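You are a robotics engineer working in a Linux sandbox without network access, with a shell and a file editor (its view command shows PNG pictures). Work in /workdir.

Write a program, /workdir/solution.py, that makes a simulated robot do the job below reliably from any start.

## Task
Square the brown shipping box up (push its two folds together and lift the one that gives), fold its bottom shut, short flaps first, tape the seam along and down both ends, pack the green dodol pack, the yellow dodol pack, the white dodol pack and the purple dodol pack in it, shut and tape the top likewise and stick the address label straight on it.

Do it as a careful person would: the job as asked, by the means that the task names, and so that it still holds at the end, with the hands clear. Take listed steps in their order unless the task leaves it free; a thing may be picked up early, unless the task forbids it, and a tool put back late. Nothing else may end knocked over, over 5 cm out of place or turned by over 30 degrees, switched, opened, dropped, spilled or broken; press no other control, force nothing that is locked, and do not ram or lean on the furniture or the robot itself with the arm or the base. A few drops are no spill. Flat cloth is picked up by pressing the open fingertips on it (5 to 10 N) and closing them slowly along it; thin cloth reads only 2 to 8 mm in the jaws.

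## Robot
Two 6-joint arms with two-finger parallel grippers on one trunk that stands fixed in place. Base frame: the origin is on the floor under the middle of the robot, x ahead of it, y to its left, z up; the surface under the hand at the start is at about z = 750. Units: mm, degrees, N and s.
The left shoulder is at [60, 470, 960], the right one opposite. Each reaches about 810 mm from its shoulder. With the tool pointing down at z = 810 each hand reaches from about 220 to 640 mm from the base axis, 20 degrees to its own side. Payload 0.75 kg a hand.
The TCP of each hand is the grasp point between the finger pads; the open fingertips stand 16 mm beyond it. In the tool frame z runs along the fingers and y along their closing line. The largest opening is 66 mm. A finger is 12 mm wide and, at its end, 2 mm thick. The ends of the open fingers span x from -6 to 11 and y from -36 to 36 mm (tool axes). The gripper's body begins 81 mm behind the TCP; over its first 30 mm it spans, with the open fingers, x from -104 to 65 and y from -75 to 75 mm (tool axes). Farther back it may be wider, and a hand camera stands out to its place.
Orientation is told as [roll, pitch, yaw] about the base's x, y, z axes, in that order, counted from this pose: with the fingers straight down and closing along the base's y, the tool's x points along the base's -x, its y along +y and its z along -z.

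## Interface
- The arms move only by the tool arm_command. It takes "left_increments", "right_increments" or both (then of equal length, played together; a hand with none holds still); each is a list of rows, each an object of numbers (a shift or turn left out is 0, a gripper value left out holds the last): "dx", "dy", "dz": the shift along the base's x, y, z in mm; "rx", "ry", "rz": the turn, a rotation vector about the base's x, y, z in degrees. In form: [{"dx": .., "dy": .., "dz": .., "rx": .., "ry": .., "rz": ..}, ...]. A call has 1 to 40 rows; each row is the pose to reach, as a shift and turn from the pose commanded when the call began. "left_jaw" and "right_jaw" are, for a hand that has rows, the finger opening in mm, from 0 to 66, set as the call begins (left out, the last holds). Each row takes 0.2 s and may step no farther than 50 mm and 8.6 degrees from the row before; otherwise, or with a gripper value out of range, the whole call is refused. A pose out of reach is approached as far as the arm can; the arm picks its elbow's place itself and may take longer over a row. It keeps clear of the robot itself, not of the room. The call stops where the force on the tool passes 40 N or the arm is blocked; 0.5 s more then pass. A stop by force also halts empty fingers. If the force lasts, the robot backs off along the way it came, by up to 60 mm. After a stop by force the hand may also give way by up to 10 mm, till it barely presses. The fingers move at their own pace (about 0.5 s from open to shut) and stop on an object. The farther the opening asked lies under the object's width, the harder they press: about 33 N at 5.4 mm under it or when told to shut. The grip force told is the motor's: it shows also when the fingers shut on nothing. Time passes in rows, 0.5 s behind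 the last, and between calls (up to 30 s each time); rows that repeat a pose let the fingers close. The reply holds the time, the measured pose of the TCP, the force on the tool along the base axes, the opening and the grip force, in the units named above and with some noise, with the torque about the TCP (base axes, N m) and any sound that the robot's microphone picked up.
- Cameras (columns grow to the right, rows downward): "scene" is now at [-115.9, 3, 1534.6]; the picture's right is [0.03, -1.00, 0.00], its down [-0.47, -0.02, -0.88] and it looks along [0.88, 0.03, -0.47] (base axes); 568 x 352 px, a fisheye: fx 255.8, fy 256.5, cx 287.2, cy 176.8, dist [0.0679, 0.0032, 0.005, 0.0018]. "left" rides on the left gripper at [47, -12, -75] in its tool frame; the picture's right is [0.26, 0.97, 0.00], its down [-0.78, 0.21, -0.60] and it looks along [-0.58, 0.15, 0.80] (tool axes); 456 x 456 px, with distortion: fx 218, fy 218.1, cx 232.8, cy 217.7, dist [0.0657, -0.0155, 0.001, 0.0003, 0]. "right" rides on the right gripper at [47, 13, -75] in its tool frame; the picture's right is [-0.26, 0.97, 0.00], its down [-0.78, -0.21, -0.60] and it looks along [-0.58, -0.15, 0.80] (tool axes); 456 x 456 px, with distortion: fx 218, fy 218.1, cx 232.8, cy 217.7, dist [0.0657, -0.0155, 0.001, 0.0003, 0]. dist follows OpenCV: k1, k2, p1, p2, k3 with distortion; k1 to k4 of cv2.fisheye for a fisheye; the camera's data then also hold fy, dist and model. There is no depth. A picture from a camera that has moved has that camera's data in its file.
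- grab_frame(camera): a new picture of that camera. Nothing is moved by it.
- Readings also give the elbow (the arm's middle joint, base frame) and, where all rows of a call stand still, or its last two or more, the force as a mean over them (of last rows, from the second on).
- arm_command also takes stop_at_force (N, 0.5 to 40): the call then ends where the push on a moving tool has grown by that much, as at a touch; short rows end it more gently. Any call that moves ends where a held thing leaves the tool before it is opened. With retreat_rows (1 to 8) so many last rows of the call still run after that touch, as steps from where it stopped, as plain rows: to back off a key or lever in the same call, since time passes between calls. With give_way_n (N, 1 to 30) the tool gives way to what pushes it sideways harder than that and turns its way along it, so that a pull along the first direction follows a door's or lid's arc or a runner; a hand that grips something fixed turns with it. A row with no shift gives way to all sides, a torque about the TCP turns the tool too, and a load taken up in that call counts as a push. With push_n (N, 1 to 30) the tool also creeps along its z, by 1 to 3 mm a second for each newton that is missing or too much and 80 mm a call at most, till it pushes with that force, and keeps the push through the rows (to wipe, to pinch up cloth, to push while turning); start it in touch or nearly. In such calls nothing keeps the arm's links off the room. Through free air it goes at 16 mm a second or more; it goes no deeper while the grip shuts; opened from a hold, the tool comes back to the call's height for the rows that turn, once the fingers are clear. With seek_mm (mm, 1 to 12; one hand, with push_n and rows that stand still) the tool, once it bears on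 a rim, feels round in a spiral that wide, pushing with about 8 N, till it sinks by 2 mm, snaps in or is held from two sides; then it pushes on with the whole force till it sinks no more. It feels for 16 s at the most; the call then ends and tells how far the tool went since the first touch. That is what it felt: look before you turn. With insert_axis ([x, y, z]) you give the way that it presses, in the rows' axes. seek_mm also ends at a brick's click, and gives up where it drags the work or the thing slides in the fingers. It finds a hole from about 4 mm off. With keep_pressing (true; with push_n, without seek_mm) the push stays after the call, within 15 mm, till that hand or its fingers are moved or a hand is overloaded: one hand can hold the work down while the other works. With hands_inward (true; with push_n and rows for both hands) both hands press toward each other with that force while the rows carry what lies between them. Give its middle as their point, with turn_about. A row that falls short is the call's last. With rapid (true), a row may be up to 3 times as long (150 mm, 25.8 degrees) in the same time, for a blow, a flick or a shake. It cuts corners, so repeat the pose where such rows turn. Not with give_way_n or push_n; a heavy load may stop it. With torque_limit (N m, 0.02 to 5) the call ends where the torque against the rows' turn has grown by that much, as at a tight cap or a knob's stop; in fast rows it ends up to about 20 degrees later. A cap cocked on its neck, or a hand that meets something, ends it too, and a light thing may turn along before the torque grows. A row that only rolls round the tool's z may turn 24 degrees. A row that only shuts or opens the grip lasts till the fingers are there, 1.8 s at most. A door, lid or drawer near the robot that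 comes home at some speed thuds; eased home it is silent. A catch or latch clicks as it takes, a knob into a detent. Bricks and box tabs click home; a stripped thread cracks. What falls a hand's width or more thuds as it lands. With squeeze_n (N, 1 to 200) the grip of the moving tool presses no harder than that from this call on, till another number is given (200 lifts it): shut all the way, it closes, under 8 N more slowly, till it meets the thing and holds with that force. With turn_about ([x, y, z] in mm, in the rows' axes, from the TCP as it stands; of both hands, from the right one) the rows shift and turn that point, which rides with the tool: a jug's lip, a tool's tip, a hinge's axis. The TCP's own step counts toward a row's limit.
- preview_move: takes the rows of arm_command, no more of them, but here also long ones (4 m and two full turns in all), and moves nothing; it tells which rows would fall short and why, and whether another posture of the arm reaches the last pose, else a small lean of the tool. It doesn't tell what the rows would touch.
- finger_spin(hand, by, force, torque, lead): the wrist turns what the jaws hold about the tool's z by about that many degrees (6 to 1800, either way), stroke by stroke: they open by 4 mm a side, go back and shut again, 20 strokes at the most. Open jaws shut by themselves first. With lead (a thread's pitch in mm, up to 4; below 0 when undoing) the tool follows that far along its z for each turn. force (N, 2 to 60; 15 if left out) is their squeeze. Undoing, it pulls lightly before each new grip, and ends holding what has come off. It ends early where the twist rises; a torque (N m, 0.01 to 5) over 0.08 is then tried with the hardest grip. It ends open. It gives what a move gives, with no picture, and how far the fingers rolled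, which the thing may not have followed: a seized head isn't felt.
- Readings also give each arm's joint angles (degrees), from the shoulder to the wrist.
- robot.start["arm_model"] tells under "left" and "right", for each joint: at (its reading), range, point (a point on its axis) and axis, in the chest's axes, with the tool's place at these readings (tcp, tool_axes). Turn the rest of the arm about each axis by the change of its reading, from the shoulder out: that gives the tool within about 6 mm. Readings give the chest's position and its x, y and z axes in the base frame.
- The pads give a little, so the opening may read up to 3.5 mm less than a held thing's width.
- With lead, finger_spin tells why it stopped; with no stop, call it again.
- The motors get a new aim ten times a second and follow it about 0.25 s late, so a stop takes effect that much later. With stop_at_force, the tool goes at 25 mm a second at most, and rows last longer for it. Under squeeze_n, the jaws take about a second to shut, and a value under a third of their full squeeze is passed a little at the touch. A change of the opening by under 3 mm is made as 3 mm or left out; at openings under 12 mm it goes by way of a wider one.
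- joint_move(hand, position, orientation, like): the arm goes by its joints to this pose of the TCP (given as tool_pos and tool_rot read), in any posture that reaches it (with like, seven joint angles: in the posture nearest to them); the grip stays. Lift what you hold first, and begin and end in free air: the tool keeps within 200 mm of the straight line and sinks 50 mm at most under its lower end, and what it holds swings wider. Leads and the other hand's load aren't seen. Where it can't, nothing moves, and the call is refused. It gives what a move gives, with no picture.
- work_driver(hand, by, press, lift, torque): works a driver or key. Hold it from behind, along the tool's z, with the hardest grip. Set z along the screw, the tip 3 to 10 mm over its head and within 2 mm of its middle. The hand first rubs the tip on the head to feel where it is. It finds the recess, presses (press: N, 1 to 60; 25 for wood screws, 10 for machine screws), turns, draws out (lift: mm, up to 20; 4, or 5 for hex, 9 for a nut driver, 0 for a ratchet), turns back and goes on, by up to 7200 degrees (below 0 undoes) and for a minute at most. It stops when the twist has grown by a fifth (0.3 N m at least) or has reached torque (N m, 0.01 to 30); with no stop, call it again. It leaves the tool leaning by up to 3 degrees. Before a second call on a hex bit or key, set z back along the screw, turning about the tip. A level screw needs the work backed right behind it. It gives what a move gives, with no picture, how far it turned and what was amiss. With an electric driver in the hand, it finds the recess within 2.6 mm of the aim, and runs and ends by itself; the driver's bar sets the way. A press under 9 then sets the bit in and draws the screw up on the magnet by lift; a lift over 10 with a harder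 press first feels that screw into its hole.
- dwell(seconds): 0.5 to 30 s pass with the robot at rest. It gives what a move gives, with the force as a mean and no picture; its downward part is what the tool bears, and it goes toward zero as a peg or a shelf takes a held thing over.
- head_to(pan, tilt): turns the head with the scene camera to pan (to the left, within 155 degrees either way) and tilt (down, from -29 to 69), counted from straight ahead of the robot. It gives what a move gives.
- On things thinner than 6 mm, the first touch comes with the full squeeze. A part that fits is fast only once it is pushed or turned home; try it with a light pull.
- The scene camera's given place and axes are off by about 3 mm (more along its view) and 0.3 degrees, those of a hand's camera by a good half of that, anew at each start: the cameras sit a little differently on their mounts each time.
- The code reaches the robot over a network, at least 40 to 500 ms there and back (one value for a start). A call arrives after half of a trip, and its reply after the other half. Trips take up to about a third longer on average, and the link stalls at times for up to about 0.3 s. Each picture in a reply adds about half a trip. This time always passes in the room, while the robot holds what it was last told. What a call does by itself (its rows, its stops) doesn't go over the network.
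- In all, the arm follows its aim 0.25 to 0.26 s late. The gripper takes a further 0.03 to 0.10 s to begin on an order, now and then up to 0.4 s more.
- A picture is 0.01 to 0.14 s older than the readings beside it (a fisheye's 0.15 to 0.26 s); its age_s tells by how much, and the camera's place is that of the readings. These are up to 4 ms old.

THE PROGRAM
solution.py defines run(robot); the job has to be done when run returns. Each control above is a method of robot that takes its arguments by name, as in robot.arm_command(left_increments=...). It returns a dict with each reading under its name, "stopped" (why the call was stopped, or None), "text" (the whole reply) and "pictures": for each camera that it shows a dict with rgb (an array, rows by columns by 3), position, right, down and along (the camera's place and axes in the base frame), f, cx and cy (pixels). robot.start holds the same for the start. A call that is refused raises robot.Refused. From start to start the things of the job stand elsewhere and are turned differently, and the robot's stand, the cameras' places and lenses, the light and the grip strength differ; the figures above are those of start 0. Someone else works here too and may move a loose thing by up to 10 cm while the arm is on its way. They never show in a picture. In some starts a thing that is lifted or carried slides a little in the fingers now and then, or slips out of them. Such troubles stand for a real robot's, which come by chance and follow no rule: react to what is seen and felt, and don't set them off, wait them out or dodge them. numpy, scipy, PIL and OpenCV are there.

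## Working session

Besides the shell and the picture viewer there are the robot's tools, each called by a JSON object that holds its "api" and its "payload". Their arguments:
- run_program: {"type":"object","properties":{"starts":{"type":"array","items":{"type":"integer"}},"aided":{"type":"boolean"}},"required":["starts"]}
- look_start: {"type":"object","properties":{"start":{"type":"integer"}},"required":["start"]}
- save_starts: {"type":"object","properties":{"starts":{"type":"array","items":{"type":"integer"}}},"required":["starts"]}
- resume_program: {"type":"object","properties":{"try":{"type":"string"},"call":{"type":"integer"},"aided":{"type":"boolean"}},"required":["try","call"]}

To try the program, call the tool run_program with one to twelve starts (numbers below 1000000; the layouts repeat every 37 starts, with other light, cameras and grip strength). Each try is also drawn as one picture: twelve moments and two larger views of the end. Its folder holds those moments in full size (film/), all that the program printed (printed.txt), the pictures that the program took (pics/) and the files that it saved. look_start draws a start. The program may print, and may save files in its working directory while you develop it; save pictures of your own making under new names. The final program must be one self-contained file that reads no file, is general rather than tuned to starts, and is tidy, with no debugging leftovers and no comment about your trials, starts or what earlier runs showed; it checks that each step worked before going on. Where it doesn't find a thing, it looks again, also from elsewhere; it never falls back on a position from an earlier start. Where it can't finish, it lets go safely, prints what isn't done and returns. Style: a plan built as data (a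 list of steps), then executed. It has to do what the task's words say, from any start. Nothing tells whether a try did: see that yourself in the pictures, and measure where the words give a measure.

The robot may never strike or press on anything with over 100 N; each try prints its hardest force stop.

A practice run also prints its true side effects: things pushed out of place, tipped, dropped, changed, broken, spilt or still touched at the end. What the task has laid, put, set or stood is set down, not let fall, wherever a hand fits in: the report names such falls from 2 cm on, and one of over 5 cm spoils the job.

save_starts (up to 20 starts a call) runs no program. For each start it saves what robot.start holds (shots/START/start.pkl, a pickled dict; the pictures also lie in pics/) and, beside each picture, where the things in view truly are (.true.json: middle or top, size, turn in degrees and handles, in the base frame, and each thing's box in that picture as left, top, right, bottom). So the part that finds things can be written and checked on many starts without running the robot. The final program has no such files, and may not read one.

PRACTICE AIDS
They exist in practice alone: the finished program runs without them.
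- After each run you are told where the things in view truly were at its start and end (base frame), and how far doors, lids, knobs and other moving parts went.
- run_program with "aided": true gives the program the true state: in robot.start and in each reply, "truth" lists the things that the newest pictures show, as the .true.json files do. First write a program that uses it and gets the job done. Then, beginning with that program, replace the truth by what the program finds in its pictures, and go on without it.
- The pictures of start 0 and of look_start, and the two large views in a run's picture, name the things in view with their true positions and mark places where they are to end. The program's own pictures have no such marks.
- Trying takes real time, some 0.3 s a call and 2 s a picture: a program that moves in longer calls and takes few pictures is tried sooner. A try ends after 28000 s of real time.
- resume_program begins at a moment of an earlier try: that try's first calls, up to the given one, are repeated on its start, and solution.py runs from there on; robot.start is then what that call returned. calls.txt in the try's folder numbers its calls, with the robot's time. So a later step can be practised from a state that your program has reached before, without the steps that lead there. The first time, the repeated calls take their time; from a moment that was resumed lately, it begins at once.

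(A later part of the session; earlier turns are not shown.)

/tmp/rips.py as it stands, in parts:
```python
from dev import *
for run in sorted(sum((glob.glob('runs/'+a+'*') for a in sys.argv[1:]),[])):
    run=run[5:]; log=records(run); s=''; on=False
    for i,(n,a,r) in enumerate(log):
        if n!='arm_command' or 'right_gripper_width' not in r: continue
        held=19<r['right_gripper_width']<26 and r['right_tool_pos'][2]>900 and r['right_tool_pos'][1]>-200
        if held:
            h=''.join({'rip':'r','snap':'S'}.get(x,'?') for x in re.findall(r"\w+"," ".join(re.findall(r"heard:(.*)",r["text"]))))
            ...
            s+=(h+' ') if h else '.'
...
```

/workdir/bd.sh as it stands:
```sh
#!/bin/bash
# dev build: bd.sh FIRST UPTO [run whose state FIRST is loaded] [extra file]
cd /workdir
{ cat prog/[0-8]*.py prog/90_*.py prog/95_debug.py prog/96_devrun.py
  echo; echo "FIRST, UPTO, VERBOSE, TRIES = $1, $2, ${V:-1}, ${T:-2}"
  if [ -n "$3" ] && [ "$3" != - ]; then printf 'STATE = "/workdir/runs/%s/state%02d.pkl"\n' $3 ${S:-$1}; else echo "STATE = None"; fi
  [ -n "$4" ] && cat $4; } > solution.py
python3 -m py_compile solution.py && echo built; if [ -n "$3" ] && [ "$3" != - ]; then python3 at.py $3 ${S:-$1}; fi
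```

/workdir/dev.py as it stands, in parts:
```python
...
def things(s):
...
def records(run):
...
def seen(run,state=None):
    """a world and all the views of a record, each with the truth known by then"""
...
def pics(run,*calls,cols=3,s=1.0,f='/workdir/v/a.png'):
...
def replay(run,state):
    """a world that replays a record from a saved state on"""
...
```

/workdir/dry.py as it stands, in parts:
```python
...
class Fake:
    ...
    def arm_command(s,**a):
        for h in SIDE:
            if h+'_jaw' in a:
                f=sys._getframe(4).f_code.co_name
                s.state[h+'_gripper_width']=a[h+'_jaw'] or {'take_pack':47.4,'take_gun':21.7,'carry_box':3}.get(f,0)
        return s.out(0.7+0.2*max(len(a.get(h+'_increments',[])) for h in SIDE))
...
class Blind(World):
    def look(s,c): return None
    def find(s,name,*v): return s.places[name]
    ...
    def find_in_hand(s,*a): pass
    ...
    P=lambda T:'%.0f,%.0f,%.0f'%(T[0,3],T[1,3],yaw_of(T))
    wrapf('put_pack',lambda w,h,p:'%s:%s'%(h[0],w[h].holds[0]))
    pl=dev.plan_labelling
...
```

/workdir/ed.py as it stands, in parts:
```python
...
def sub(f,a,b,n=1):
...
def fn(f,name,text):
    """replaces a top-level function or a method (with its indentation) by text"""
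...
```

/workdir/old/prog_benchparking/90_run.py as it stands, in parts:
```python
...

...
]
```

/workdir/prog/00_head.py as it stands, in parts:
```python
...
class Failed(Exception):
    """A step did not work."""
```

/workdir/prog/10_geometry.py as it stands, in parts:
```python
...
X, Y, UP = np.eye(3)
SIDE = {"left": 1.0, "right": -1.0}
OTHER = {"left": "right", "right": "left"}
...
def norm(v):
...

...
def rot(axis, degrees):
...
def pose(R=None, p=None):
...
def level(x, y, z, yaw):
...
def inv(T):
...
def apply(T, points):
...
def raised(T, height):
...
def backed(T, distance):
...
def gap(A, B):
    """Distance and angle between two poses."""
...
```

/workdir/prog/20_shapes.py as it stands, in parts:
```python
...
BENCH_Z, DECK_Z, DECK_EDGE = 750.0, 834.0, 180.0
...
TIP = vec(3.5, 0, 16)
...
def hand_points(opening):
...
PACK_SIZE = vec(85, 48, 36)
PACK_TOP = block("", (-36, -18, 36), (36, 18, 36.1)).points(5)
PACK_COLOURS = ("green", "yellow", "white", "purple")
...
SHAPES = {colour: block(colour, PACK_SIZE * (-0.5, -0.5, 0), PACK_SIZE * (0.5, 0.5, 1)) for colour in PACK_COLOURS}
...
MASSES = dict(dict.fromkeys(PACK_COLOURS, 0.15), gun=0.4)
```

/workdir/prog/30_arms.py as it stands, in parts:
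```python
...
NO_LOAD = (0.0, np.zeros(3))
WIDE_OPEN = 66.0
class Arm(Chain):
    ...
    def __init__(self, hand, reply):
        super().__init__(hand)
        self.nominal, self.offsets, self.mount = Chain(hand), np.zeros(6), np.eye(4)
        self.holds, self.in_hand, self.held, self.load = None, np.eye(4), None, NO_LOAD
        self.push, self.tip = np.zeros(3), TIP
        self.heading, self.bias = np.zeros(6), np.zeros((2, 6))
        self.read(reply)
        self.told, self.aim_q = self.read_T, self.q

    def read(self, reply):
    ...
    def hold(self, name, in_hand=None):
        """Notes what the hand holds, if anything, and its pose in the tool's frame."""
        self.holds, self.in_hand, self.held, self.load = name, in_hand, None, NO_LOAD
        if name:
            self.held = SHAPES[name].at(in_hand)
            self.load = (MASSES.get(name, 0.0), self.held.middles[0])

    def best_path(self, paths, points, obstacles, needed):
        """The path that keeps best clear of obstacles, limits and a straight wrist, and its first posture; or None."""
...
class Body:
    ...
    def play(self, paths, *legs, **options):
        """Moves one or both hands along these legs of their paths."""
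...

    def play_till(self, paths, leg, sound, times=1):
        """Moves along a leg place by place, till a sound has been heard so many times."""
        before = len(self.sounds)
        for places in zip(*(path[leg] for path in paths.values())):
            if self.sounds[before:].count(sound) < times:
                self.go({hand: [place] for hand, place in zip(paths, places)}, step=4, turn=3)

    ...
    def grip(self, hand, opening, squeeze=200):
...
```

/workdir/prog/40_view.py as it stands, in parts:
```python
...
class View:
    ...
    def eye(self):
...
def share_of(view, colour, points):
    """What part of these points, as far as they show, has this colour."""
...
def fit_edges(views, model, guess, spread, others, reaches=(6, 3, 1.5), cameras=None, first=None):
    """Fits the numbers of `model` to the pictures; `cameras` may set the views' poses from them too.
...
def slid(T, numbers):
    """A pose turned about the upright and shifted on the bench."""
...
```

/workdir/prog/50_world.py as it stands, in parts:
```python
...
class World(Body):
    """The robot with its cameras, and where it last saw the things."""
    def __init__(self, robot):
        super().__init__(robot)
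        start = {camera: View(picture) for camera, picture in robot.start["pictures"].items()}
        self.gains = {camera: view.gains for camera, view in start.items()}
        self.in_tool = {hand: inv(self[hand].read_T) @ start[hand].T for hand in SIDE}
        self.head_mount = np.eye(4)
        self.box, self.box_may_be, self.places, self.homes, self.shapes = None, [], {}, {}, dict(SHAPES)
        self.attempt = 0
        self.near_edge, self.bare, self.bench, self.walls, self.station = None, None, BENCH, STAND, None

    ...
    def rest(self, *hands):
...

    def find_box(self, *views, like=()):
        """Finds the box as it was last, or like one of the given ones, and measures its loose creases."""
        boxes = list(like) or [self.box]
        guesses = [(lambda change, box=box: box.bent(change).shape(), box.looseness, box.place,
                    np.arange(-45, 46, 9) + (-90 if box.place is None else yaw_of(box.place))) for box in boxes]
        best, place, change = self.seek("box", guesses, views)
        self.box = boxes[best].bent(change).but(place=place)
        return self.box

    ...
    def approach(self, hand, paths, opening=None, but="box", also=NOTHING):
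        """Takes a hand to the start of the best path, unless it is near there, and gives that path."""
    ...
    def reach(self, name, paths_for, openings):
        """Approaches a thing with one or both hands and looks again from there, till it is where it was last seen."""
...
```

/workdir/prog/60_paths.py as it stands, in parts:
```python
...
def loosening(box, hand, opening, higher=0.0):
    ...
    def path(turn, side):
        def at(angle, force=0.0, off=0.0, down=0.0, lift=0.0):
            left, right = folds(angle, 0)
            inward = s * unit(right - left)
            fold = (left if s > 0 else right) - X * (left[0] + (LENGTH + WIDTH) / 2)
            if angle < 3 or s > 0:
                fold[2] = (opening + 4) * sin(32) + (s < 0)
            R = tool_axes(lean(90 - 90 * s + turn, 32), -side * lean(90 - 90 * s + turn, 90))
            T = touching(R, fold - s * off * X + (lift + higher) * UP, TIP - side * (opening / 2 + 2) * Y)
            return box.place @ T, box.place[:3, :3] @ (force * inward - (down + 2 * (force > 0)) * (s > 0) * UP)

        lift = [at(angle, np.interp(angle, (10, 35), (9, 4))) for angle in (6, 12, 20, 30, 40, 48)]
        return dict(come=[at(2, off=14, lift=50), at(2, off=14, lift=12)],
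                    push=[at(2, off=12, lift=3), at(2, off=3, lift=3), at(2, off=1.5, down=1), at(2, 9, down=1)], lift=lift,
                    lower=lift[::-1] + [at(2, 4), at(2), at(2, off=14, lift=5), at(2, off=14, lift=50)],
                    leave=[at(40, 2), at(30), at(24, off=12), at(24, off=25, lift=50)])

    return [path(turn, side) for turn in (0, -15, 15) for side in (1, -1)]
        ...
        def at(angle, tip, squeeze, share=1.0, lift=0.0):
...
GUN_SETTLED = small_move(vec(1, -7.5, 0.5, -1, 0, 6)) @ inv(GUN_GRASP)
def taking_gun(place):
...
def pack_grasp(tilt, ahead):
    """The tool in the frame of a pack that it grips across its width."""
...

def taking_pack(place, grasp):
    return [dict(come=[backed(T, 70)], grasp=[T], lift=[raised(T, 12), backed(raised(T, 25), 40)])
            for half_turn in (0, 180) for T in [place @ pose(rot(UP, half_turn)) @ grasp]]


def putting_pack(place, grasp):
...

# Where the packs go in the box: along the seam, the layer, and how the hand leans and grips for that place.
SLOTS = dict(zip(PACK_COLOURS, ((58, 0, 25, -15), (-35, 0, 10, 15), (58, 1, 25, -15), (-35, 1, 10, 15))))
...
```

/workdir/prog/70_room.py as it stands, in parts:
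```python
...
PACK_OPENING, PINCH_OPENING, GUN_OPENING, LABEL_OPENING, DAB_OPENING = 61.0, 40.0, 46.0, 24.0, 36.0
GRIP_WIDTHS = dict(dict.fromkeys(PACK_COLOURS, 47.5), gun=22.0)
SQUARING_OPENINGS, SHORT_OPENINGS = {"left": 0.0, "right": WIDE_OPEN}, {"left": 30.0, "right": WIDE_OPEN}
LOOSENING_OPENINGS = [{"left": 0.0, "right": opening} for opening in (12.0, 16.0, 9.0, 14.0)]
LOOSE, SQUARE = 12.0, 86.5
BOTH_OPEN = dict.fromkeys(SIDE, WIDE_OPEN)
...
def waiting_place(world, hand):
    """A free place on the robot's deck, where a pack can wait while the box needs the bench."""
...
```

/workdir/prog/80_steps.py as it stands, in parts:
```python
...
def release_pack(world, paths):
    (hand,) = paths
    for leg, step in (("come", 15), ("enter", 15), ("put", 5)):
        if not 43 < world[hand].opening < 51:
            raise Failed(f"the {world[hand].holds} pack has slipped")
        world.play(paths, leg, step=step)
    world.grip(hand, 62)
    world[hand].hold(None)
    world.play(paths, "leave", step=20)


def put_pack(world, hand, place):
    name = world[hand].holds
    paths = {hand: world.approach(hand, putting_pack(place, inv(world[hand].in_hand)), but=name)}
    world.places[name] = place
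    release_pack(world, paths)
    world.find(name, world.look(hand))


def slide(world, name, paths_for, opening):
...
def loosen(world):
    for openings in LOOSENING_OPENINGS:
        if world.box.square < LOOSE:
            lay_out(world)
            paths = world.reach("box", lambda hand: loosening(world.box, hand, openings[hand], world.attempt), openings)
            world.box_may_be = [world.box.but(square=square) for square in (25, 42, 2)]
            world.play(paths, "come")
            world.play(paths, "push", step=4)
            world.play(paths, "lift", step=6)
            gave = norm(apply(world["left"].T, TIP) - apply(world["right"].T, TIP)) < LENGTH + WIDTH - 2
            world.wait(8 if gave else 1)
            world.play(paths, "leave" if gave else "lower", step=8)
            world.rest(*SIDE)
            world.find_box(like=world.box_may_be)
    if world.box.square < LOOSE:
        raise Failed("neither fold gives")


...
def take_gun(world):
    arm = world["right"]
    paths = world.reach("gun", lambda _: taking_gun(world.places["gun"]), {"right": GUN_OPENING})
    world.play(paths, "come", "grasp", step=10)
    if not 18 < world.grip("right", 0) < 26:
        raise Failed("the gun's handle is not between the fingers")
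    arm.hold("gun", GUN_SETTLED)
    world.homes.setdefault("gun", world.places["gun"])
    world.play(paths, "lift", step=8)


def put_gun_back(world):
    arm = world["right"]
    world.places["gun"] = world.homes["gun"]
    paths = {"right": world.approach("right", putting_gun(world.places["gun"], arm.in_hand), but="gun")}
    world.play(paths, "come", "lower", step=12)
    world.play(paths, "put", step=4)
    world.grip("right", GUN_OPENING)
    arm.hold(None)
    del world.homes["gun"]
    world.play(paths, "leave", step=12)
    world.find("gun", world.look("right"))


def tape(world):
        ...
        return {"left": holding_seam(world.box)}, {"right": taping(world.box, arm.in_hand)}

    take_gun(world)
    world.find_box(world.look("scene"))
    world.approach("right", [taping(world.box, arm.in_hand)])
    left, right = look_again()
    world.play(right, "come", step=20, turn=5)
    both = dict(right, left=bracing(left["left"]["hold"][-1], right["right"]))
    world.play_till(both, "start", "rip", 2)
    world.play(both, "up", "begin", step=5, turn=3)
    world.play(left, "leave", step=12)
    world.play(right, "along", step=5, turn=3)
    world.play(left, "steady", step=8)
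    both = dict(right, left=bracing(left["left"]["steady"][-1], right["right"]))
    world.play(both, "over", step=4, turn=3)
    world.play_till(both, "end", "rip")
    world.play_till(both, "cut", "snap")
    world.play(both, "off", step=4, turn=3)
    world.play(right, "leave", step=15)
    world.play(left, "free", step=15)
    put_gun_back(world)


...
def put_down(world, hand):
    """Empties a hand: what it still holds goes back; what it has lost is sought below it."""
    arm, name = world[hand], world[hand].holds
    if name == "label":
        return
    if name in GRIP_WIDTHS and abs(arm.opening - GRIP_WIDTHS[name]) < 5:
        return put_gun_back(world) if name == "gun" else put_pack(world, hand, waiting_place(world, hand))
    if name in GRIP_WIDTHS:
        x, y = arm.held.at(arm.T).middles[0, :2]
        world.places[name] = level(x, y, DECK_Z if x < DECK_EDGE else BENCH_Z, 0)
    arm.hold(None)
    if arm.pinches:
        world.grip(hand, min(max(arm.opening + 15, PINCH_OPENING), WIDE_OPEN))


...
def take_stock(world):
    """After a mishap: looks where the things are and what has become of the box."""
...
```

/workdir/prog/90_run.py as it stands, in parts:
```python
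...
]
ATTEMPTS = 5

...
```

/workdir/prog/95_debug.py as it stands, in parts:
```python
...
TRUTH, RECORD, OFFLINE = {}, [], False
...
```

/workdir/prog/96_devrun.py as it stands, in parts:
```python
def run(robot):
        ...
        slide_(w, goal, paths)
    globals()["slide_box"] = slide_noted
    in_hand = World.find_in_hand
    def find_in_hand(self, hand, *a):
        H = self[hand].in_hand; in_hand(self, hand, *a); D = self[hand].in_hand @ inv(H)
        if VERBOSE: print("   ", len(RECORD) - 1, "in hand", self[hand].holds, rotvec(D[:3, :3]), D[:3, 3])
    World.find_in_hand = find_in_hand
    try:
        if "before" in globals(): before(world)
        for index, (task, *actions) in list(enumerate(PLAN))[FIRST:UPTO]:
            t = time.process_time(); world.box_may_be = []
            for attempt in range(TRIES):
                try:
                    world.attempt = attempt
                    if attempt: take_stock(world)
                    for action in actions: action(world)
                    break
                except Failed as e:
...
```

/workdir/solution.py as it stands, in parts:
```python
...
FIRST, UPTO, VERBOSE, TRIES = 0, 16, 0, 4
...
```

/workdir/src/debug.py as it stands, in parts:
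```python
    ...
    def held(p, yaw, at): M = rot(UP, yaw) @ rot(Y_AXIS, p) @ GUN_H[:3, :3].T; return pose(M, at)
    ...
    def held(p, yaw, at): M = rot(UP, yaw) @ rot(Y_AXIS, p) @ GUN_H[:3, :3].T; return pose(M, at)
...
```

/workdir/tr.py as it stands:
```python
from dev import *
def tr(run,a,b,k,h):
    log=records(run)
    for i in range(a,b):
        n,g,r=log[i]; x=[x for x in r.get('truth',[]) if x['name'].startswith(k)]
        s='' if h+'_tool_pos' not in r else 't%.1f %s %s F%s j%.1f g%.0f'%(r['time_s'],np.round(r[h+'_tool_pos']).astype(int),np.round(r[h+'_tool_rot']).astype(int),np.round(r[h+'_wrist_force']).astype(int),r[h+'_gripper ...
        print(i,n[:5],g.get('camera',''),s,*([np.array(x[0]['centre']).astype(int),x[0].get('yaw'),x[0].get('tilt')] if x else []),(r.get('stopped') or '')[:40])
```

```bash
cd /workdir && cat runs/085_start18/printed.txt; echo; python3 -c "
from tr import *
log=records('085_start18')
for i in range(128,200):
    n,g,r=log[i]; x=[x for x in r.get('truth',[]) if 'back wall' in x['name']]
    if x and n!='arm_command': print(i,n[:5],g.get('camera',''),x[0]['now'],x[0]['centre'],end=' | ')
pics('085_start18',142,165,188,cols=2,s=1.3)
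"
```

```text
6@309 rrrrrrrrrrrrrrrrrS; 13@488 rrrrrrrrrrrrrrrrrS; 15@534 ; 
131 grab_ left 178.0 [453.0, -277.0, 761.0] | 132 grab_ right 178.0 [453.0, -277.0, 761.0] | 133 grab_ scene 178.0 [453.0, -277.0, 761.0] | 137 dwell  128.5 [451.0, -219.0, 881.0] | 141 grab_ scene 168.5 [443.0, -315.0, 788.0] | 144 grab_ right 168.5 [443.0, -315.0, 788.0] | 145 grab_ scene 168.5 [443.0, -315.0, 788.0] | 154 grab_ left 178.0 [419.0, -297.0, 761.0] | 155 grab_ right 178.0 [419.0, -297.0, 761.0] | 156 grab_ scene 178.0 [419.0, -297.0, 761.0] | 160 dwell  128.2 [408.0, -241.0, 881.0] | 164 grab_ scene 167.9 [417.0, -338.0, 789.0] | 167 grab_ right 167.9 [417.0, -338.0, 789.0] | 168 grab_ scene 167.9 [417.0, -338.0, 789.0] | 177 grab_ left 178.0 [416.0, -258.0, 761.0] | 178 grab_ right 178.0 [416.0, -258.0, 761.0] | 179 grab_ scene 178.0 [416.0, -258.0, 761.0] | 183 dwell  127.8 [395.0, -204.0, 882.0] | 191 grab_ left 161.6 [410.0, -252.0, 806.0] | 192 grab_ right 161.6 [410.0, -252.0, 806.0] | 193 grab_ scene 161.6 [410.0, -252.0, 806.0] | 198 dwell  45.0 [391.0, -185.0, 1001.0] | Traceback (most recent call last):
  File "<string>", line 7, in <module>
    pics('085_start18',142,165,188,cols=2,s=1.3)
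    ~~~~^^^^^^^^^^^^^^^^^^^^^^^^^^^^^^^^^^^^^^^^
  File "/workdir/dev.py", line 107, in pics
    n,g,r=log[i]; c=g['camera']; im=cv2.imdecode(r['pictures'][c]['rgb'],1)[:,:,::-1]
                    ~^^^^^^^^^^
KeyError: 'camera'
```

```bash
cd /workdir && python3 -c "
from tr import *
for run in sorted(glob.glob('runs/08[2-5]*')):
    run=run[5:]; log=records(run); out=[]
    for i,(n,a,r) in enumerate(log):
        if n=='dwell' and a['seconds']==8 and r['left_gripper_width']<2 and r['right_gripper_width']<20:
            v=[]
            for j in range(i,min(i+30,len(log))):
                x=[x for x in log[j][2].get('truth',[]) if 'back wall' in x['name'] and 'now' in x]
                if x and (not v or abs(v[-1]-(180-x[0]['now']))>1): v.append(round(180-x[0]['now']))
            out.append(v)
    print(run,out)
"
```

```text
082_start0 [[52, 18, 114, 135, 93, 91]]
082_start1 []
082_start2 [[52, 18, 114, 135, 91]]
082_start3 [[54, 26, 13, 114, 135, 90]]
083_start1 [[53, 18, 115, 135, 91, 89]]
083_start4 [[54, 19, 114, 135, 90]]
083_start5 [[52, 25, 13, 114, 135, 92, 89]]
083_start6 [[52, 18, 114, 135, 90]]
083_start7 [[53, 15, 14, 114, 135, 92]]
084_start10 [[52, 18, 116, 135, 91]]
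084_start11 [[52, 18, 113, 135, 93, 91, 89]]
084_start3 [[52, 25, 12, 114, 135, 90]]
084_start4 [[54, 19, 114, 135, 90, 89]]
084_start8 [[53, 26, 14, 16, 115, 135, 92]]
084_start9 [[52, 18, 116, 135, 90]]
085_start12 [[52, 18, 115, 135, 93, 90]]
085_start13 [[50, 17, 19, 115, 135, 86, 80, 83]]
085_start14 []
085_start15 [[2], [2, 51], [53, 18, 114, 135, 91]]
085_start16 [[53, 19, 117, 135, 90]]
085_start17 [[53, 18, 115, 135, 91, 90]]
085_start18 [[52, 24, 12, 5, 2, 51, 25, 12], [52, 25, 12, 4, 2, 52, 18], [52, 18, 116, 135, 92, 90]]
085_start19 [[54, 19, 113, 135, 87, 82, 85]]
```

```bash
cd /workdir && ls runs/085_start12 | head -40; python3 -c "
from tr import *
for run in sorted(glob.glob('runs/08[2-5]*')):
    run=run[5:]; log=records(run); out=[]
    for i,(n,a,r) in enumerate(log):
        if n=='arm_command' and a.get('right_jaw')==0 and 19<r['right_gripper_width']<26:
            p=log[i+3][2]
            out.append('%d g%.0f %s->%s dt%.1f'%(i,r['right_finger_force'],np.round(r['right_tool_rot']).astype(int),np.round(p.get('right_tool_rot',[0])).astype(int),p['time_s']-log[i+2][2].get('time_s',0)))
    print(run,out)
"
```

```text
calls.txt
film
film.png
pics
printed.txt
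record.pkl
solution.py
state01.pkl
state02.pkl
state03.pkl
state04.pkl
state05.pkl
state06.pkl
state07.pkl
state08.pkl
state09.pkl
state10.pkl
state11.pkl
state12.pkl
state13.pkl
state14.pkl
state15.pkl
state16.pkl
state93.pkl
082_start0 ['199 g34 [   0   38 -165]->[  1 -51  62] dt637.5', '394 g33 [   0   39 -164]->[  0 -51  62] dt1198.6']
082_start1 []
082_start2 ['200 g33 [  -2   39 -174]->[  3 -50  58] dt685.9', '384 g34 [  -3   39 -177]->[  35   32 -106] dt1226.5', '416 g33 [  -2   38 -136]->[  2 -50  58] dt1336.4']
082_start3 ['200 g32 [   3   40 -160]->[ -4 -50  70] dt688.0', '384 g32 [   3   40 -160]->[ -4 -50  72] dt1227.3']
083_start1 ['213 g33 [  -3   42 -164]->[  4 -47  61] dt696.2', '395 g34 [ -4  38 163]->[  14   43 -152] dt1209.1']
083_start4 ['242 g33 [   0   41 -163]->[ -1 -49  67] dt796.3', '312 g33 [   1   40 -162]->[ -1 -50  70] dt1026.6']
083_start5 ['223 g22 [   3   40 -156]->[ -6 -46  70] dt744.7', '407 g22 [   3   39 -157]->[ -6 -47  70] dt1301.3']
083_start6 ['204 g33 [   0   41 -174]->[  1 -52  62] dt709.9', '379 g33 [   0   41 -175]->[  1 -52  58] dt1247.5']
083_start7 ['216 g24 [ -1  40 163]->[   7   42 -172] dt717.4', '417 g24 [ -1  40 160]->[  12   41 -165] dt1283.0']
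084_start10 ['212 g28 [  -1   39 -171]->[  3 -52  60] dt705.6', '391 g28 [  -1   39 -171]->[  3 -51  59] dt1228.0']
084_start11 ['215 g22 [   2   38 -166]->[ -3 -49  66] dt737.6', '409 g22 [   2   38 -167]->[ -4 -48  65] dt1338.7']
084_start3 []
084_start4 ['203 g33 [   0   41 -163]->[ -1 -49  66] dt716.8', '382 g33 [   0   40 -165]->[ -1 -50  66] dt1266.9']
084_start8 ['222 g30 [  -1   40 -164]->[ 42 -32  -2] dt736.6', '457 g29 [   0   40 -163]->[ 40 -33  -2] dt1497.9']
084_start9 ['214 g27 [   0   40 -163]->[  1 -50  60] dt726.7']
085_start12 ['199 g33 [   0   41 -166]->[  2 -44  65] dt683.8', '381 g33 [   0   41 -166]->[  33   38 -104] dt1220.6', '412 g33 [   2   42 -115]->[  2 -44  64] dt1325.5']
085_start13 ['208 g33 [   0   41 -152]->[  0 -41  68] dt846.6', '387 g33 [   0   41 -153]->[  0 -41  69] dt1449.4']
085_start14 []
085_start15 ['246 g30 [   1   40 -161]->[  0 -46  65] dt854.9', '318 g30 [  4  41 -90]->[  1 -46  64] dt1069.1', '492 g30 [   1   40 -160]->[  1 -45  60] dt1600.7']
085_start16 ['205 g32 [  1  40 163]->[ 74  42 -95] dt693.6', '392 g33 [  1  40 162]->[ 75  27 -89] dt1230.6']
085_start17 ['198 g33 [  -2   43 -163]->[  5 -42  63] dt692.6', '383 g33 [  -2   43 -163]->[  5 -43  64] dt1254.9']
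085_start18 ['263 g30 [   2   39 -164]->[ -3 -40  67] dt891.7', '444 g30 [   2   39 -165]->[ -3 -40  68] dt1413.9']
085_start19 ['233 g33 [  2  38 166]->[  3  43 174] dt810.2', '419 g33 [  2  39 156]->[  12   40 -169] dt1333.4']
```

```bash
cd /workdir && python3 -c "
from tr import *
for run in sorted(glob.glob('runs/08[2-5]*')):
    run=run[5:]; log=records(run); out=[]
    for i,(n,a,r) in enumerate(log):
        x=[x for x in r.get('truth',[]) if x['name']=='red tape gun']
        if x and x[0]['centre'][2]<781 and not 5<r.get('right_gripper_width',66)<30:
            v=(*map(int,x[0]['centre'][:2]),int(x[0]['yaw']))
            if not out or np.abs(np.subtract(v,out[-1])).max()>2: out.append(v)
    print(run,out)
print()
for run in sorted(glob.glob('runs/08[2-5]*')):
    run=run[5:]; log=records(run); last={}
    for i,(n,a,r) in enumerate(log[:125]):
        for x in r.get('truth',[]):
            if ('dodol' in x['name'] or 'label' in x['name'] or 'back wall' in x['name']) and x['centre'][2]<830 and x.get('tilt',0)==0:
                k=x['name']; v=np.r_[x['centre'],x.get('yaw',0)]
                if k in last and norm((v-last[k])[:2])>8 and abs(v[2]-last[k][2])<3 and 'wall' not in k: print(run,i,k,last[k],v,'t',r['time_s'] if 'time_s' in r else '')
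                last[k]=v
"
```

```text
082_start0 [(547, -539, 17), (550, -541, 18)]
082_start1 [(579, -387, 6)]
082_start2 [(459, -599, 10), (463, -599, 7), (502, -588, 47), (505, -592, 45)]
082_start3 [(509, -498, 10), (512, -503, 10), (513, -508, 9)]
083_start1 [(579, -387, 6), (585, -387, -6), (586, -395, -14)]
083_start4 [(509, -498, 10), (515, -504, 11), (518, -508, 11)]
083_start5 [(459, -499, 10), (466, -496, 8), (472, -497, 9)]
083_start6 [(530, -559, -2), (533, -567, 2), (538, -574, 7)]
083_start7 [(492, -458, -8), (493, -467, -10), (489, -473, -13)]
084_start10 [(587, -541, 8), (591, -543, 8), (595, -546, 8)]
084_start11 [(509, -598, 10), (515, -603, 9), (523, -604, 7)]
084_start3 [(509, -498, 10)]
084_start4 [(509, -498, 10), (512, -504, 9), (513, -508, 8)]
084_start8 [(607, -480, 13), (612, -485, 18), (616, -489, 18)]
084_start9 [(546, -585, 18)]
085_start12 [(471, -496, 16), (475, -502, 16), (493, -512, 64), (475, -507, 16)]
085_start13 [(459, -545, 24), (464, -549, 23)]
085_start14 [(563, -581, 26)]
085_start15 [(516, -485, 21), (550, -516, 98), (516, -487, 22), (524, -488, 22)]
085_start16 [(584, -452, -17), (587, -456, -18), (592, -458, -23)]
085_start17 [(459, -449, 10), (463, -455, 11), (472, -455, 9)]
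085_start18 [(509, -549, 10), (512, -553, 9), (516, -551, 7)]
085_start19 [(512, -501, -8), (512, -511, -18), (519, -515, -28)]

083_start4 123 dodol bar [ 372. -772.  769.  -90.] [ 438. -772.  769.  -87.] t 366.4
083_start4 124 dodol bar [ 438. -772.  769.  -87.] [ 372. -772.  769.  -90.] t 
083_start4 124 dodol bar [ 372. -772.  769.  -90.] [ 438. -772.  769.  -87.] t 
083_start5 52 green dodol pack [334. 193. 768.  -3.] [384. 200. 768.  -3.] t 
083_start5 53 green dodol pack [384. 200. 768.  -3.] [402. 202. 768.  -3.] t 203.6
084_start10 94 purple dodol pack [525.  42. 768.  24.] [473.  73. 768.  23.] t 293.6
084_start8 80 white dodol pack [525. 267. 768. 156.] [547. 266. 768. 157.] t 279.6
084_start8 81 white dodol pack [547. 266. 768. 157.] [577. 263. 768. 158.] t 
085_start14 53 green dodol pack [397. 142. 768. 112.] [357. 120. 768. 112.] t 205.8
085_start18 51 white dodol pack [498. 142. 768.   3.] [494. 163. 768.   1.] t 200.3
085_start18 52 white dodol pack [494. 163. 768.   1.] [493. 172. 768.   0.] t 
085_start19 95 green dodol pack [ 579.   98.  768. -106.] [ 531.  119.  768. -108.] t 295.9
```

```bash
cd /workdir && python3 rips.py 083 084 085 | cut -c1-200
```

```text
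83_1@219 ..r ...r rrrr r .rrrrr r r rr ...r .S ...
83_1@405 r ......r .Sr Srrrrr r .rrrrr rr .rr .r .S ...
83_4@248 ..r ........rrr r r rrrr r r rr ..r ..S ...
83_4@318 ..r ........rrrrr r .rrrrr r .rrr ....r ....S ...
83_5@229 ..r ...r rrrr r .rrrrr rr .rr r ......S .
83_5@413 ..r ....r rrrr rr .rrrr r r rrr ..Sr .S ...
83_6@210 ..r ..r rrrrr r .rrrrr r .rr ..r ..S ...
83_6@385 ..r ...r rrrrr r .rrrr r .rrr .r ....S ...
83_7@225 ..r ..r rrrr r r rrrr r .rrrr ..................S .
83_7@427 ..r .....r rrrr rr .rrrr r r rr ..r ....S ...
84_10@218 ..r ..r rrrr r .rrrrr rr .rr ..r ......S .
84_10@397 ..r ....r rrrr r r rrrr r .rrr ..r .S ...
84_11@221 ..r ....r rrrr r r rrrrr r .rr ..r ......S .
84_11@415 ..r ....r rrrr r r rrrr rr .rrr ..Sr .S ...

84_4@209 ..r ..r rrrr r .rrrrr rr .rr ....r ...S ...
84_4@388 ..r ....r rrrr rr .rrrr rr .rr .r .S ...
84_8@229 ..r ..r rrrrr r .rrrr .r rr ..r ......S .
84_8@464 ..r .....r rrrr rr .rrrr r .rrr r ..Sr .S ...
84_9@220 ..r ........rrrr rr .rrrr r .rr .................S .
85_12@205 ..r ...r rrrrr r .rrrr rr .rr ...r .....S ...
85_12@418 ..r .....r rrrr r .rrrrr r .rrr .r .S ...
85_13@214 ..r ..r rrrrr .r rrrr rr .rr ...r ...S ...
85_13@393 ..r .....r rrrr rr .rrrr r .rrr ..r .S ...

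85_15@252 r ...r ......rrrrr r r rrr .r r ...............S ...
85_15@324 ..r ..r rrrrr r .rrrr rr .rr .r .S ...
85_15@498 ..r ...r rrrr r .rrrrr r .rrr r .S ...
85_16@214 ..r ...r rrrr r .rrrrr r r rr ....r ..S ...
85_16@401 ..r ....r rrrr r .rrrrr rr .rr ...r SrSrSr .S .
85_17@205 ..r ...r rrr rr .rrrr r r rr ..r ........S .
85_17@389 ..r ...r rrrr rr .rrrr r .rrr .r .S ...
85_18@269 ..r ....r rrrr r .rrrrr r r rr ....r ....S ...
85_18@450 ..r ....r rrrr r .rrrrr rr .rr ...r .S ...
85_19@243 ..r ....r rrrr rr .rrrr rr .rr ..r ..S ...
85_19@429 ..r .....r rrrr rr .rrrr rr .rr ..r .S ...
```

```bash
cd /workdir && cat ed.py
python3 - <<'E'
from ed import *
sub('30','''        self.holds, self.in_hand, self.held, self.load = None, np.eye(4), None, NO_LOAD
        self.push, self.tip = np.zeros(3), TIP
        self.heading, self.bias = np.zeros(6), np.zeros((2, 6))
        self.read(reply)
''','''        self.push, self.tip = np.zeros(3), TIP
        self.heading, self.bias = np.zeros(6), np.zeros((2, 6))
        self.read(reply)
        self.hold(None)
''')
sub('30','''        self.holds, self.in_hand, self.held, self.load = name, in_hand, None, NO_LOAD
        if name:
            self.held = SHAPES[name].at(in_hand)
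            self.load = (MASSES.get(name, 0.0), self.held.middles[0])
''','''        self.holds, self.in_hand, self.held, self.load, self.width = name, in_hand, None, NO_LOAD, self.opening
        if name:
            self.held = SHAPES[name].at(in_hand)
            self.load = (MASSES.get(name, 0.0), self.held.middles[0])

    @property
    def has_hold(self):
        return abs(self.opening - self.width) < 5
''')
sub('30','''    def play_till(self, paths, leg, sound, times=1):
        """Moves along a leg place by place, till a sound has been heard so many times."""
        before = len(self.sounds)
        for places in zip(*(path[leg] for path in paths.values())):
            if self.sounds[before:].count(sound) < times:
''','''    def play_till(self, paths, leg, sound, times=1):
        """Moves along a leg place by place, till a sound has been heard so many times more."""
        enough = self.sounds.count(sound) + times
        for places in zip(*(path[leg] for path in paths.values())):
            if self.sounds.count(sound) < enough:
''')
sub('50','''    def find_box(self, *views, like=()):''','''    def in_place(self, name, view):
        """Whether a pack that is close to the camera still lies where it was last seen."""
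        place = self.places[name]
        numbers, _ = fit_edges([view], lambda p: SHAPES[name].at(slid(place, p)), np.zeros(3), (10, 10, 5),
                               self.things(name) + self.room, (30, 16, 8, 4))
        return norm(numbers[:2]) < 9 and share_of(view, name, apply(place, PACK_TOP)) > 0.3

    def find_box(self, *views, like=()):''')
fn('60','taking_pack','''def taking_pack(place, grasp):
    return [dict(come=[backed(T, 70)], near=[backed(T, 34)], grasp=[T], lift=[raised(T, 12), backed(raised(T, 25), 40)])
            for half_turn in (0, 180) for T in [place @ pose(rot(UP, half_turn)) @ grasp]]
''')
sub('60','''# Where the packs go in the box''','''def tipping_pack(place, grasp):
    """A pack that is held on its side is set on a long edge, leaning so far that it settles flat."""
    edges = [pose(rot(X, -50 * s), (0, -s * PACK_SIZE[1] / 2, 3)) @ pose(None, (0, -s * PACK_SIZE[2] / 2, 0))
             for s in (1, -1)]
    return [path for turn in (0, 45, -45, 90) for edge in edges
            for path in putting_pack(slid(place, (0, 0, turn)), edge @ grasp)]


# Where the packs go in the box''')
sub('70','''GRIP_WIDTHS = dict(dict.fromkeys(PACK_COLOURS, 47.5), gun=22.0)
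''','')
sub('70','for opening in (12.0, 16.0, 9.0, 14.0)]','for opening in (11.0, 7.0, 14.0, 4.0)]')
sub('70','LOOSE, SQUARE = 12.0, 86.5','LOOSE, SQUARE = 9.0, 86.5\nRIPS_PER_STRIP = 17')
fn('80','take_pack','''def close_in(world, name, hand, grasp):
    """Brings the open fingers round a pack, and draws back if it is no longer where it was."""
    arm = world[hand]
    for _ in range(4):
        paths = world.reach(name, lambda _: taking_pack(world.places[name], grasp), {hand: PACK_OPENING})
        for legs in (("come", "near"), ("grasp",)):
            world.play(paths, *legs, step=12)
            if gap(arm.T, arm.aim)[0] > 9 or not world.in_place(name, world.look(hand)):
                break
        else:
            return paths
        world.play(paths, "near", "come", step=12)
    raise Failed(f"cannot get the fingers round the {name} pack")


def take_pack(world, name, hand, grasp):
    world.rest(OTHER[hand])
    paths = close_in(world, name, hand, grasp)
    width = world.grip(hand, 0, squeeze=12)
    if np.abs(PACK_SIZE[1:] - 1 - width).min() > 4:
        raise Failed(f"the {name} pack is not square between the fingers")
    world[hand].hold(name, inv(grasp))
    world.play(paths, "lift", step=12)
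    if on_its_side(world[hand]):
        raise Failed(f"the {name} pack lies on its side")


def on_its_side(arm):
    return arm.width < PACK_SIZE[1:].mean()
''')
sub('80','''        if not 43 < world[hand].opening < 51:
            raise Failed(f"the {world[hand].holds} pack has slipped")
        world.play(paths, leg, step=step)
    world.grip(hand, 62)
''','''        if not world[hand].has_hold:
            raise Failed(f"the {world[hand].holds} pack has slipped")
        world.play(paths, leg, step=step)
    world.grip(hand, min(world[hand].width + 14.5, WIDE_OPEN))
''')
fn('80','put_pack','''def put_pack(world, hand, place):
    arm, name = world[hand], world[hand].holds
    putting = tipping_pack if on_its_side(arm) else putting_pack
    paths = {hand: world.approach(hand, putting(place, inv(arm.in_hand)), but=name)}
    world.places[name] = place
    release_pack(world, paths)
    world.find(name, world.look(hand))
''')
sub('80','''            world.play(paths, "push", step=4)
            world.play(paths, "lift", step=6)
''','''            world.play(paths, "push", step=4)
            if world["right"].opening > openings["right"] + 1.2:
                # The fold has got between the fingers, so the leading one is too high.
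                world.play(paths, "off", step=8)
                continue
            world.play(paths, "lift", step=6)
''')
sub('80','''world.play(paths, "leave" if gave else "lower", step=8)''','''world.play(paths, *(["leave"] if gave else ["lower", "off"]), step=8)''')
sub('60','''                    push=[at(2, off=12, lift=3), at(2, off=3, lift=3), at(2, off=1.5, down=1), at(2, 9, down=1)], lift=lift,
                    lower=lift[::-1] + [at(2, 4), at(2), at(2, off=14, lift=5), at(2, off=14, lift=50)],
''','''                    push=[at(2, off=12, lift=3), at(2, off=3, lift=3), at(2, off=1.5, down=1), at(2, 9, down=1)],
                    lift=lift, lower=lift[::-1],
                    off=[at(2, 4), at(2), at(2, off=20, lift=3), at(2, off=20, lift=50)],
''')
sub('80','''    arm.hold("gun", GUN_SETTLED)
    world.homes.setdefault("gun", world.places["gun"])
''','''    arm.hold("gun", GUN_SETTLED)
''')
sub('80','''    paths = world.reach("gun", lambda _: taking_gun(world.places["gun"]), {"right": GUN_OPENING})
''','''    last = world.places["gun"]
    paths = world.reach("gun", lambda _: taking_gun(world.places["gun"]), {"right": GUN_OPENING})
    # Where someone else has put the gun is its place from then on.
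    if world.guns_place is None or (gap(last, world.places["gun"])[0] > 25 and not world.attempt):
        world.guns_place = world.places["gun"]
''')
sub('80','''world.places["gun"] = world.homes["gun"]''','''world.places["gun"] = world.guns_place''')
sub('80','''    del world.homes["gun"]
''','')
sub('50','''        self.box, self.box_may_be, self.places, self.homes, self.shapes = None, [], {}, {}, dict(SHAPES)
''','''        self.box, self.box_may_be, self.places, self.shapes, self.guns_place = None, [], {}, dict(SHAPES), None
''')
sub('80','''    world.play_till(both, "start", "rip", 2)''','''    rips = world.sounds.count("rip")
    world.play_till(both, "start", "rip", 2)''')
sub('80','''    world.play_till(both, "end", "rip")''','''    world.play_till(both, "end", "rip", min(1, rips + RIPS_PER_STRIP - world.sounds.count("rip")))''')
sub('80','''    if name in GRIP_WIDTHS and abs(arm.opening - GRIP_WIDTHS[name]) < 5:
        return put_gun_back(world) if name == "gun" else put_pack(world, hand, waiting_place(world, hand))
    if name in GRIP_WIDTHS:
''','''    if name and arm.has_hold:
        return put_gun_back(world) if name == "gun" else put_pack(world, hand, waiting_place(world, hand))
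    if name:
''')
sub('90','ATTEMPTS = 5','ATTEMPTS = 6')
E
cat > /tmp/t1.py <<'E'
from dev import *
w=replay('085_start14',2)
import copy
for hand in SIDE:
  for y,x in itertools.product((80,210),(60,-40)):
    place=level(x,y*SIDE[hand],DECK_Z,-90*SIDE[hand]); s=''
    for g in [pack_grasp(t,a) for a in (0,-18,18) for t in (10,25,40)]+[pack_grasp(25,-15),pack_grasp(10,15)]:
        P=tipping_pack(place,g)
        r=w[hand].best_path(P,hand_points(35),w.things('green')+w.bounds,1)
        s+=' %s'%('-' if not r else [i for i,p in enumerate(P) if p is r[0]][0])
    print(hand,x,y,s)
print(w.near_edge)
E
cp /tmp/t1.py t1.py; python3 t1.py; cat dry.py | head -80
```

```text
import re
def sub(f,a,b,n=1):
    f=[x for x in __import__('glob').glob('/workdir/prog/%s*'%f)][0]
    s=open(f).read(); assert s.count(a)>=1,(f,a); open(f,'w').write(s.replace(a,b) if n==0 else s.replace(a,b,n))
def fn(f,name,text):
    """replaces a top-level function or a method (with its indentation) by text"""
    f=[x for x in __import__('glob').glob('/workdir/prog/%s*'%f)][0]
    s=open(f).read(); m=re.search(r'^( *)def %s\(.*?\n(?=\n*(?:^\1\S|^\S|\Z))(?<!,\n)'%name,s,re.M|re.S); assert m,(f,name)
    rest=s[m.end():]
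    open(f,'w').write(s[:m.start()]+(text.strip('\n')+'\n'+rest if text.strip() else rest.lstrip('\n')))
left 60 80  0 0 0 0 0 0 0 0 0 0 0
left -40 80  0 0 0 0 0 0 0 0 0 0 0
left 60 210  0 0 0 0 0 0 0 0 0 0 0
left -40 210  0 0 3 0 0 3 0 0 3 0 0
right 60 80  0 0 0 0 0 0 0 0 0 0 0
right -40 80  2 1 0 2 0 0 2 1 0 0 2
right 60 210  0 1 1 0 1 2 0 1 1 1 0
right -40 210  0 0 1 0 0 1 0 0 1 0 0
282.0
#!/usr/bin/env python3
# dry.py STARTS...: runs the plan on a purely kinematic robot; things are where the program takes them to be
import sys; sys.path.insert(0,'/workdir')
import warnings; warnings.simplefilter("ignore")
import dev
from dev import *
exec(compile(open('/workdir/prog/90_run.py').read(),'90_run.py','exec'),vars(dev))
class Fake:
    class Refused(Exception): pass
    def __init__(s,n):
        r=pickle.load(open('/workdir/shots/%d/start.pkl'%n,'rb'))
        s.state=dict(r,stopped=None,text=''); s.start=dict(s.state); s.calls=0
        A={h:Arm(h,r) for h in SIDE}; s.C={h:Chain(h) for h in SIDE}
        s.T={h:A[h].read_T for h in SIDE}; s.q={h:A[h].read_q for h in SIDE}; s.world=None
    def out(s,dt):
        s.state['time_s']+=dt; s.calls+=1
        for h in SIDE:
            q=s.world[h].aim_q; T=s.C[h].tool(q)
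            s.state[h+'_tool_pos']=list(T[:3,3]); s.state[h+'_tool_rot']=list(Rotation.from_matrix(T[:3,:3]@TOOL_DOWN).as_euler('xyz',degrees=True)); s.state[h+'_joint angles']=list(np.insert(q,2,0))
        return dict(s.state)
    def arm_command(s,**a):
        for h in SIDE:
            if h+'_jaw' in a:
                f=sys._getframe(4).f_code.co_name
                s.state[h+'_gripper_width']=a[h+'_jaw'] or {'take_pack':47.4,'take_gun':21.7,'carry_box':3}.get(f,0)
        return s.out(0.7+0.2*max(len(a.get(h+'_increments',[])) for h in SIDE))
    def joint_move(s,**a): return s.out(2)
    def head_to(s,**a): return s.out(1)
    def dwell(s,seconds): return s.out(seconds)
class Blind(World):
    def look(s,c): return None
    def find(s,name,*v): return s.places[name]
    def find_box(s,*v,like=()):
        if like: s.box=like[0]
        return s.box
    def find_in_hand(s,*a): pass
dev.tape_shows=lambda *a: True; dev.share_of=lambda *a: 1.0; dev.fit_edges=lambda v,m,g,*a: (g,np.array([[50,50]]))
def table(n):
    L=layout(n); t=things(n)
    f=L['feeder'][:3,3]; ys=[L[c][1,3] for c in PACK_COLOURS]
    return TABLES.get(n%37,(230 if L['flat'][0,3]<465 else 278, max(ys)+50))
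TABLES=json.load(open('/workdir/tables.json')) if os.path.exists('/workdir/tables.json') else {}
TABLES={int(k):v for k,v in TABLES.items()}
def world_for(n,seed=None):
    L=layout(n); near,left=table(n)[:2]
    if 'gun' not in L: g=table(n)[2:]; L['gun']=level(g[0],g[1],750,g[2])
    f=Fake(n%37); w=Blind(f); f.world=w
    for h in SIDE: w.swing(h,REST)
    w.box=Box('lying',L.pop('flat'),2.0); w.places=L; w.near_edge=near
    x,y=BENCH_MAP[...,0],BENCH_MAP[...,1]; g=L['gun']
    bare=np.uint8((x>near)&(y<left)&(y>g[1,3]-(70))&(x<near+440))
    w.bare=cv2.distanceTransform(bare,cv2.DIST_L2,5)*MAP_PITCH
    w.walls=STAND+block("wall",(near+BENCH_DEPTH,-1500,700),(1200,900,1100))
    return w
if __name__=='__main__':
    log=[]
    def wrapf(name,fmt):
        g=getattr(dev,name)
        def h(*a,**k): log.append(fmt(*a,**k)); return g(*a,**k)
        setattr(dev,name,h)
    P=lambda T:'%.0f,%.0f,%.0f'%(T[0,3],T[1,3],yaw_of(T))
    wrapf('put_pack',lambda w,h,p:'%s:%s'%(h[0],w[h].holds[0]))
    pl=dev.plan_labelling
    def pl2(w,b,s):
        r=pl(w,b,s)
        if r and not s: log.append('label %s %.0f %+.0f'%(r[0],atan(r[1][1,2],r[1][0,2]),r[1][2,1]))
        return r
    dev.plan_labelling=pl2
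    wrapf('slide_pack',lambda w,n,g:'slide %s %s>%s'%(n,P(w.places[n]),P(g)))
    wrapf('slide_box',lambda w,g,p:'%s %s>%s'%(''.join(h[0] for h in p).upper(),P(w.box.place),P(g)))
    args=sys.argv[1:]; upto=None
    if args[0].startswith('-'): upto=int(args.pop(0)[1:])
    for n in (range(37) if args==['all'] else map(int,args)):
        w=world_for(n); log.clear(); t=time.time()
        for i,(name,*acts) in list(enumerate(dev.PLAN))[1:upto]:
            try: [a(w) for a in acts if a is not dev.calibrate]
            except Failed as e: log.append('FAILED %s: %s'%(name,e)); break
            if i==1: log.append('st %.0f,%.0f'%tuple(w.station[:2,3]))
            if i==3: log.append('sq '+P(w.box.place))
        print(n,*log,'t%.0f cpu%.0f'%(w.reply['time_s'],time.time()-t),flush=True)
```

```bash
cd /workdir && python3 - <<'E'
s=open('dry.py').read()
s=s.replace("    def find_in_hand(s,*a): pass\n","    def find_in_hand(s,*a): pass\n    def in_place(s,*a): return True\n")
open('dry.py','w').write(s)
from ed import *
sub('96','''    try:
        if "before" in globals(): before(world)''','''    in_place = World.in_place
    def noted_place(self, name, view):
        place = self.places[name]
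        n, c = fit_edges([view], lambda p: SHAPES[name].at(slid(place, p)), np.zeros(3), (10, 10, 5), self.things(name) + self.room, (30, 16, 8, 4))
        share = share_of(view, name, apply(place, PACK_TOP))
        if VERBOSE or norm(n[:2]) > 6 or share < 0.5: print("[%d %s %.0f %.2f]" % (len(RECORD) - 1, name[0], norm(n[:2]), share), end="")
        return in_place(self, name, view)
    World.in_place = noted_place
    try:
        if "before" in globals(): before(world)''')
E
python3 dry.py 14; ls runs/085_start14; cat > exp/stock.py <<'E'
def before(world): take_stock(world)
E
S=82 T=4 ./bd.sh 2 4 085_start14 exp/stock.py
```

```text
14 st 385,-40 l:g l:y l:w l:p R 495,-243,-112>405,-180,-112 sq 405,-180,-112 label left -20 -1 t1270 cpu7
calls.txt
film
film.png
pics
printed.txt
record.pkl
solution.py
state01.pkl
state02.pkl
state82.pkl
built
resume 085_start14 call 101 ['101', '339.8', 's', 'arm_command'] arm_command
```

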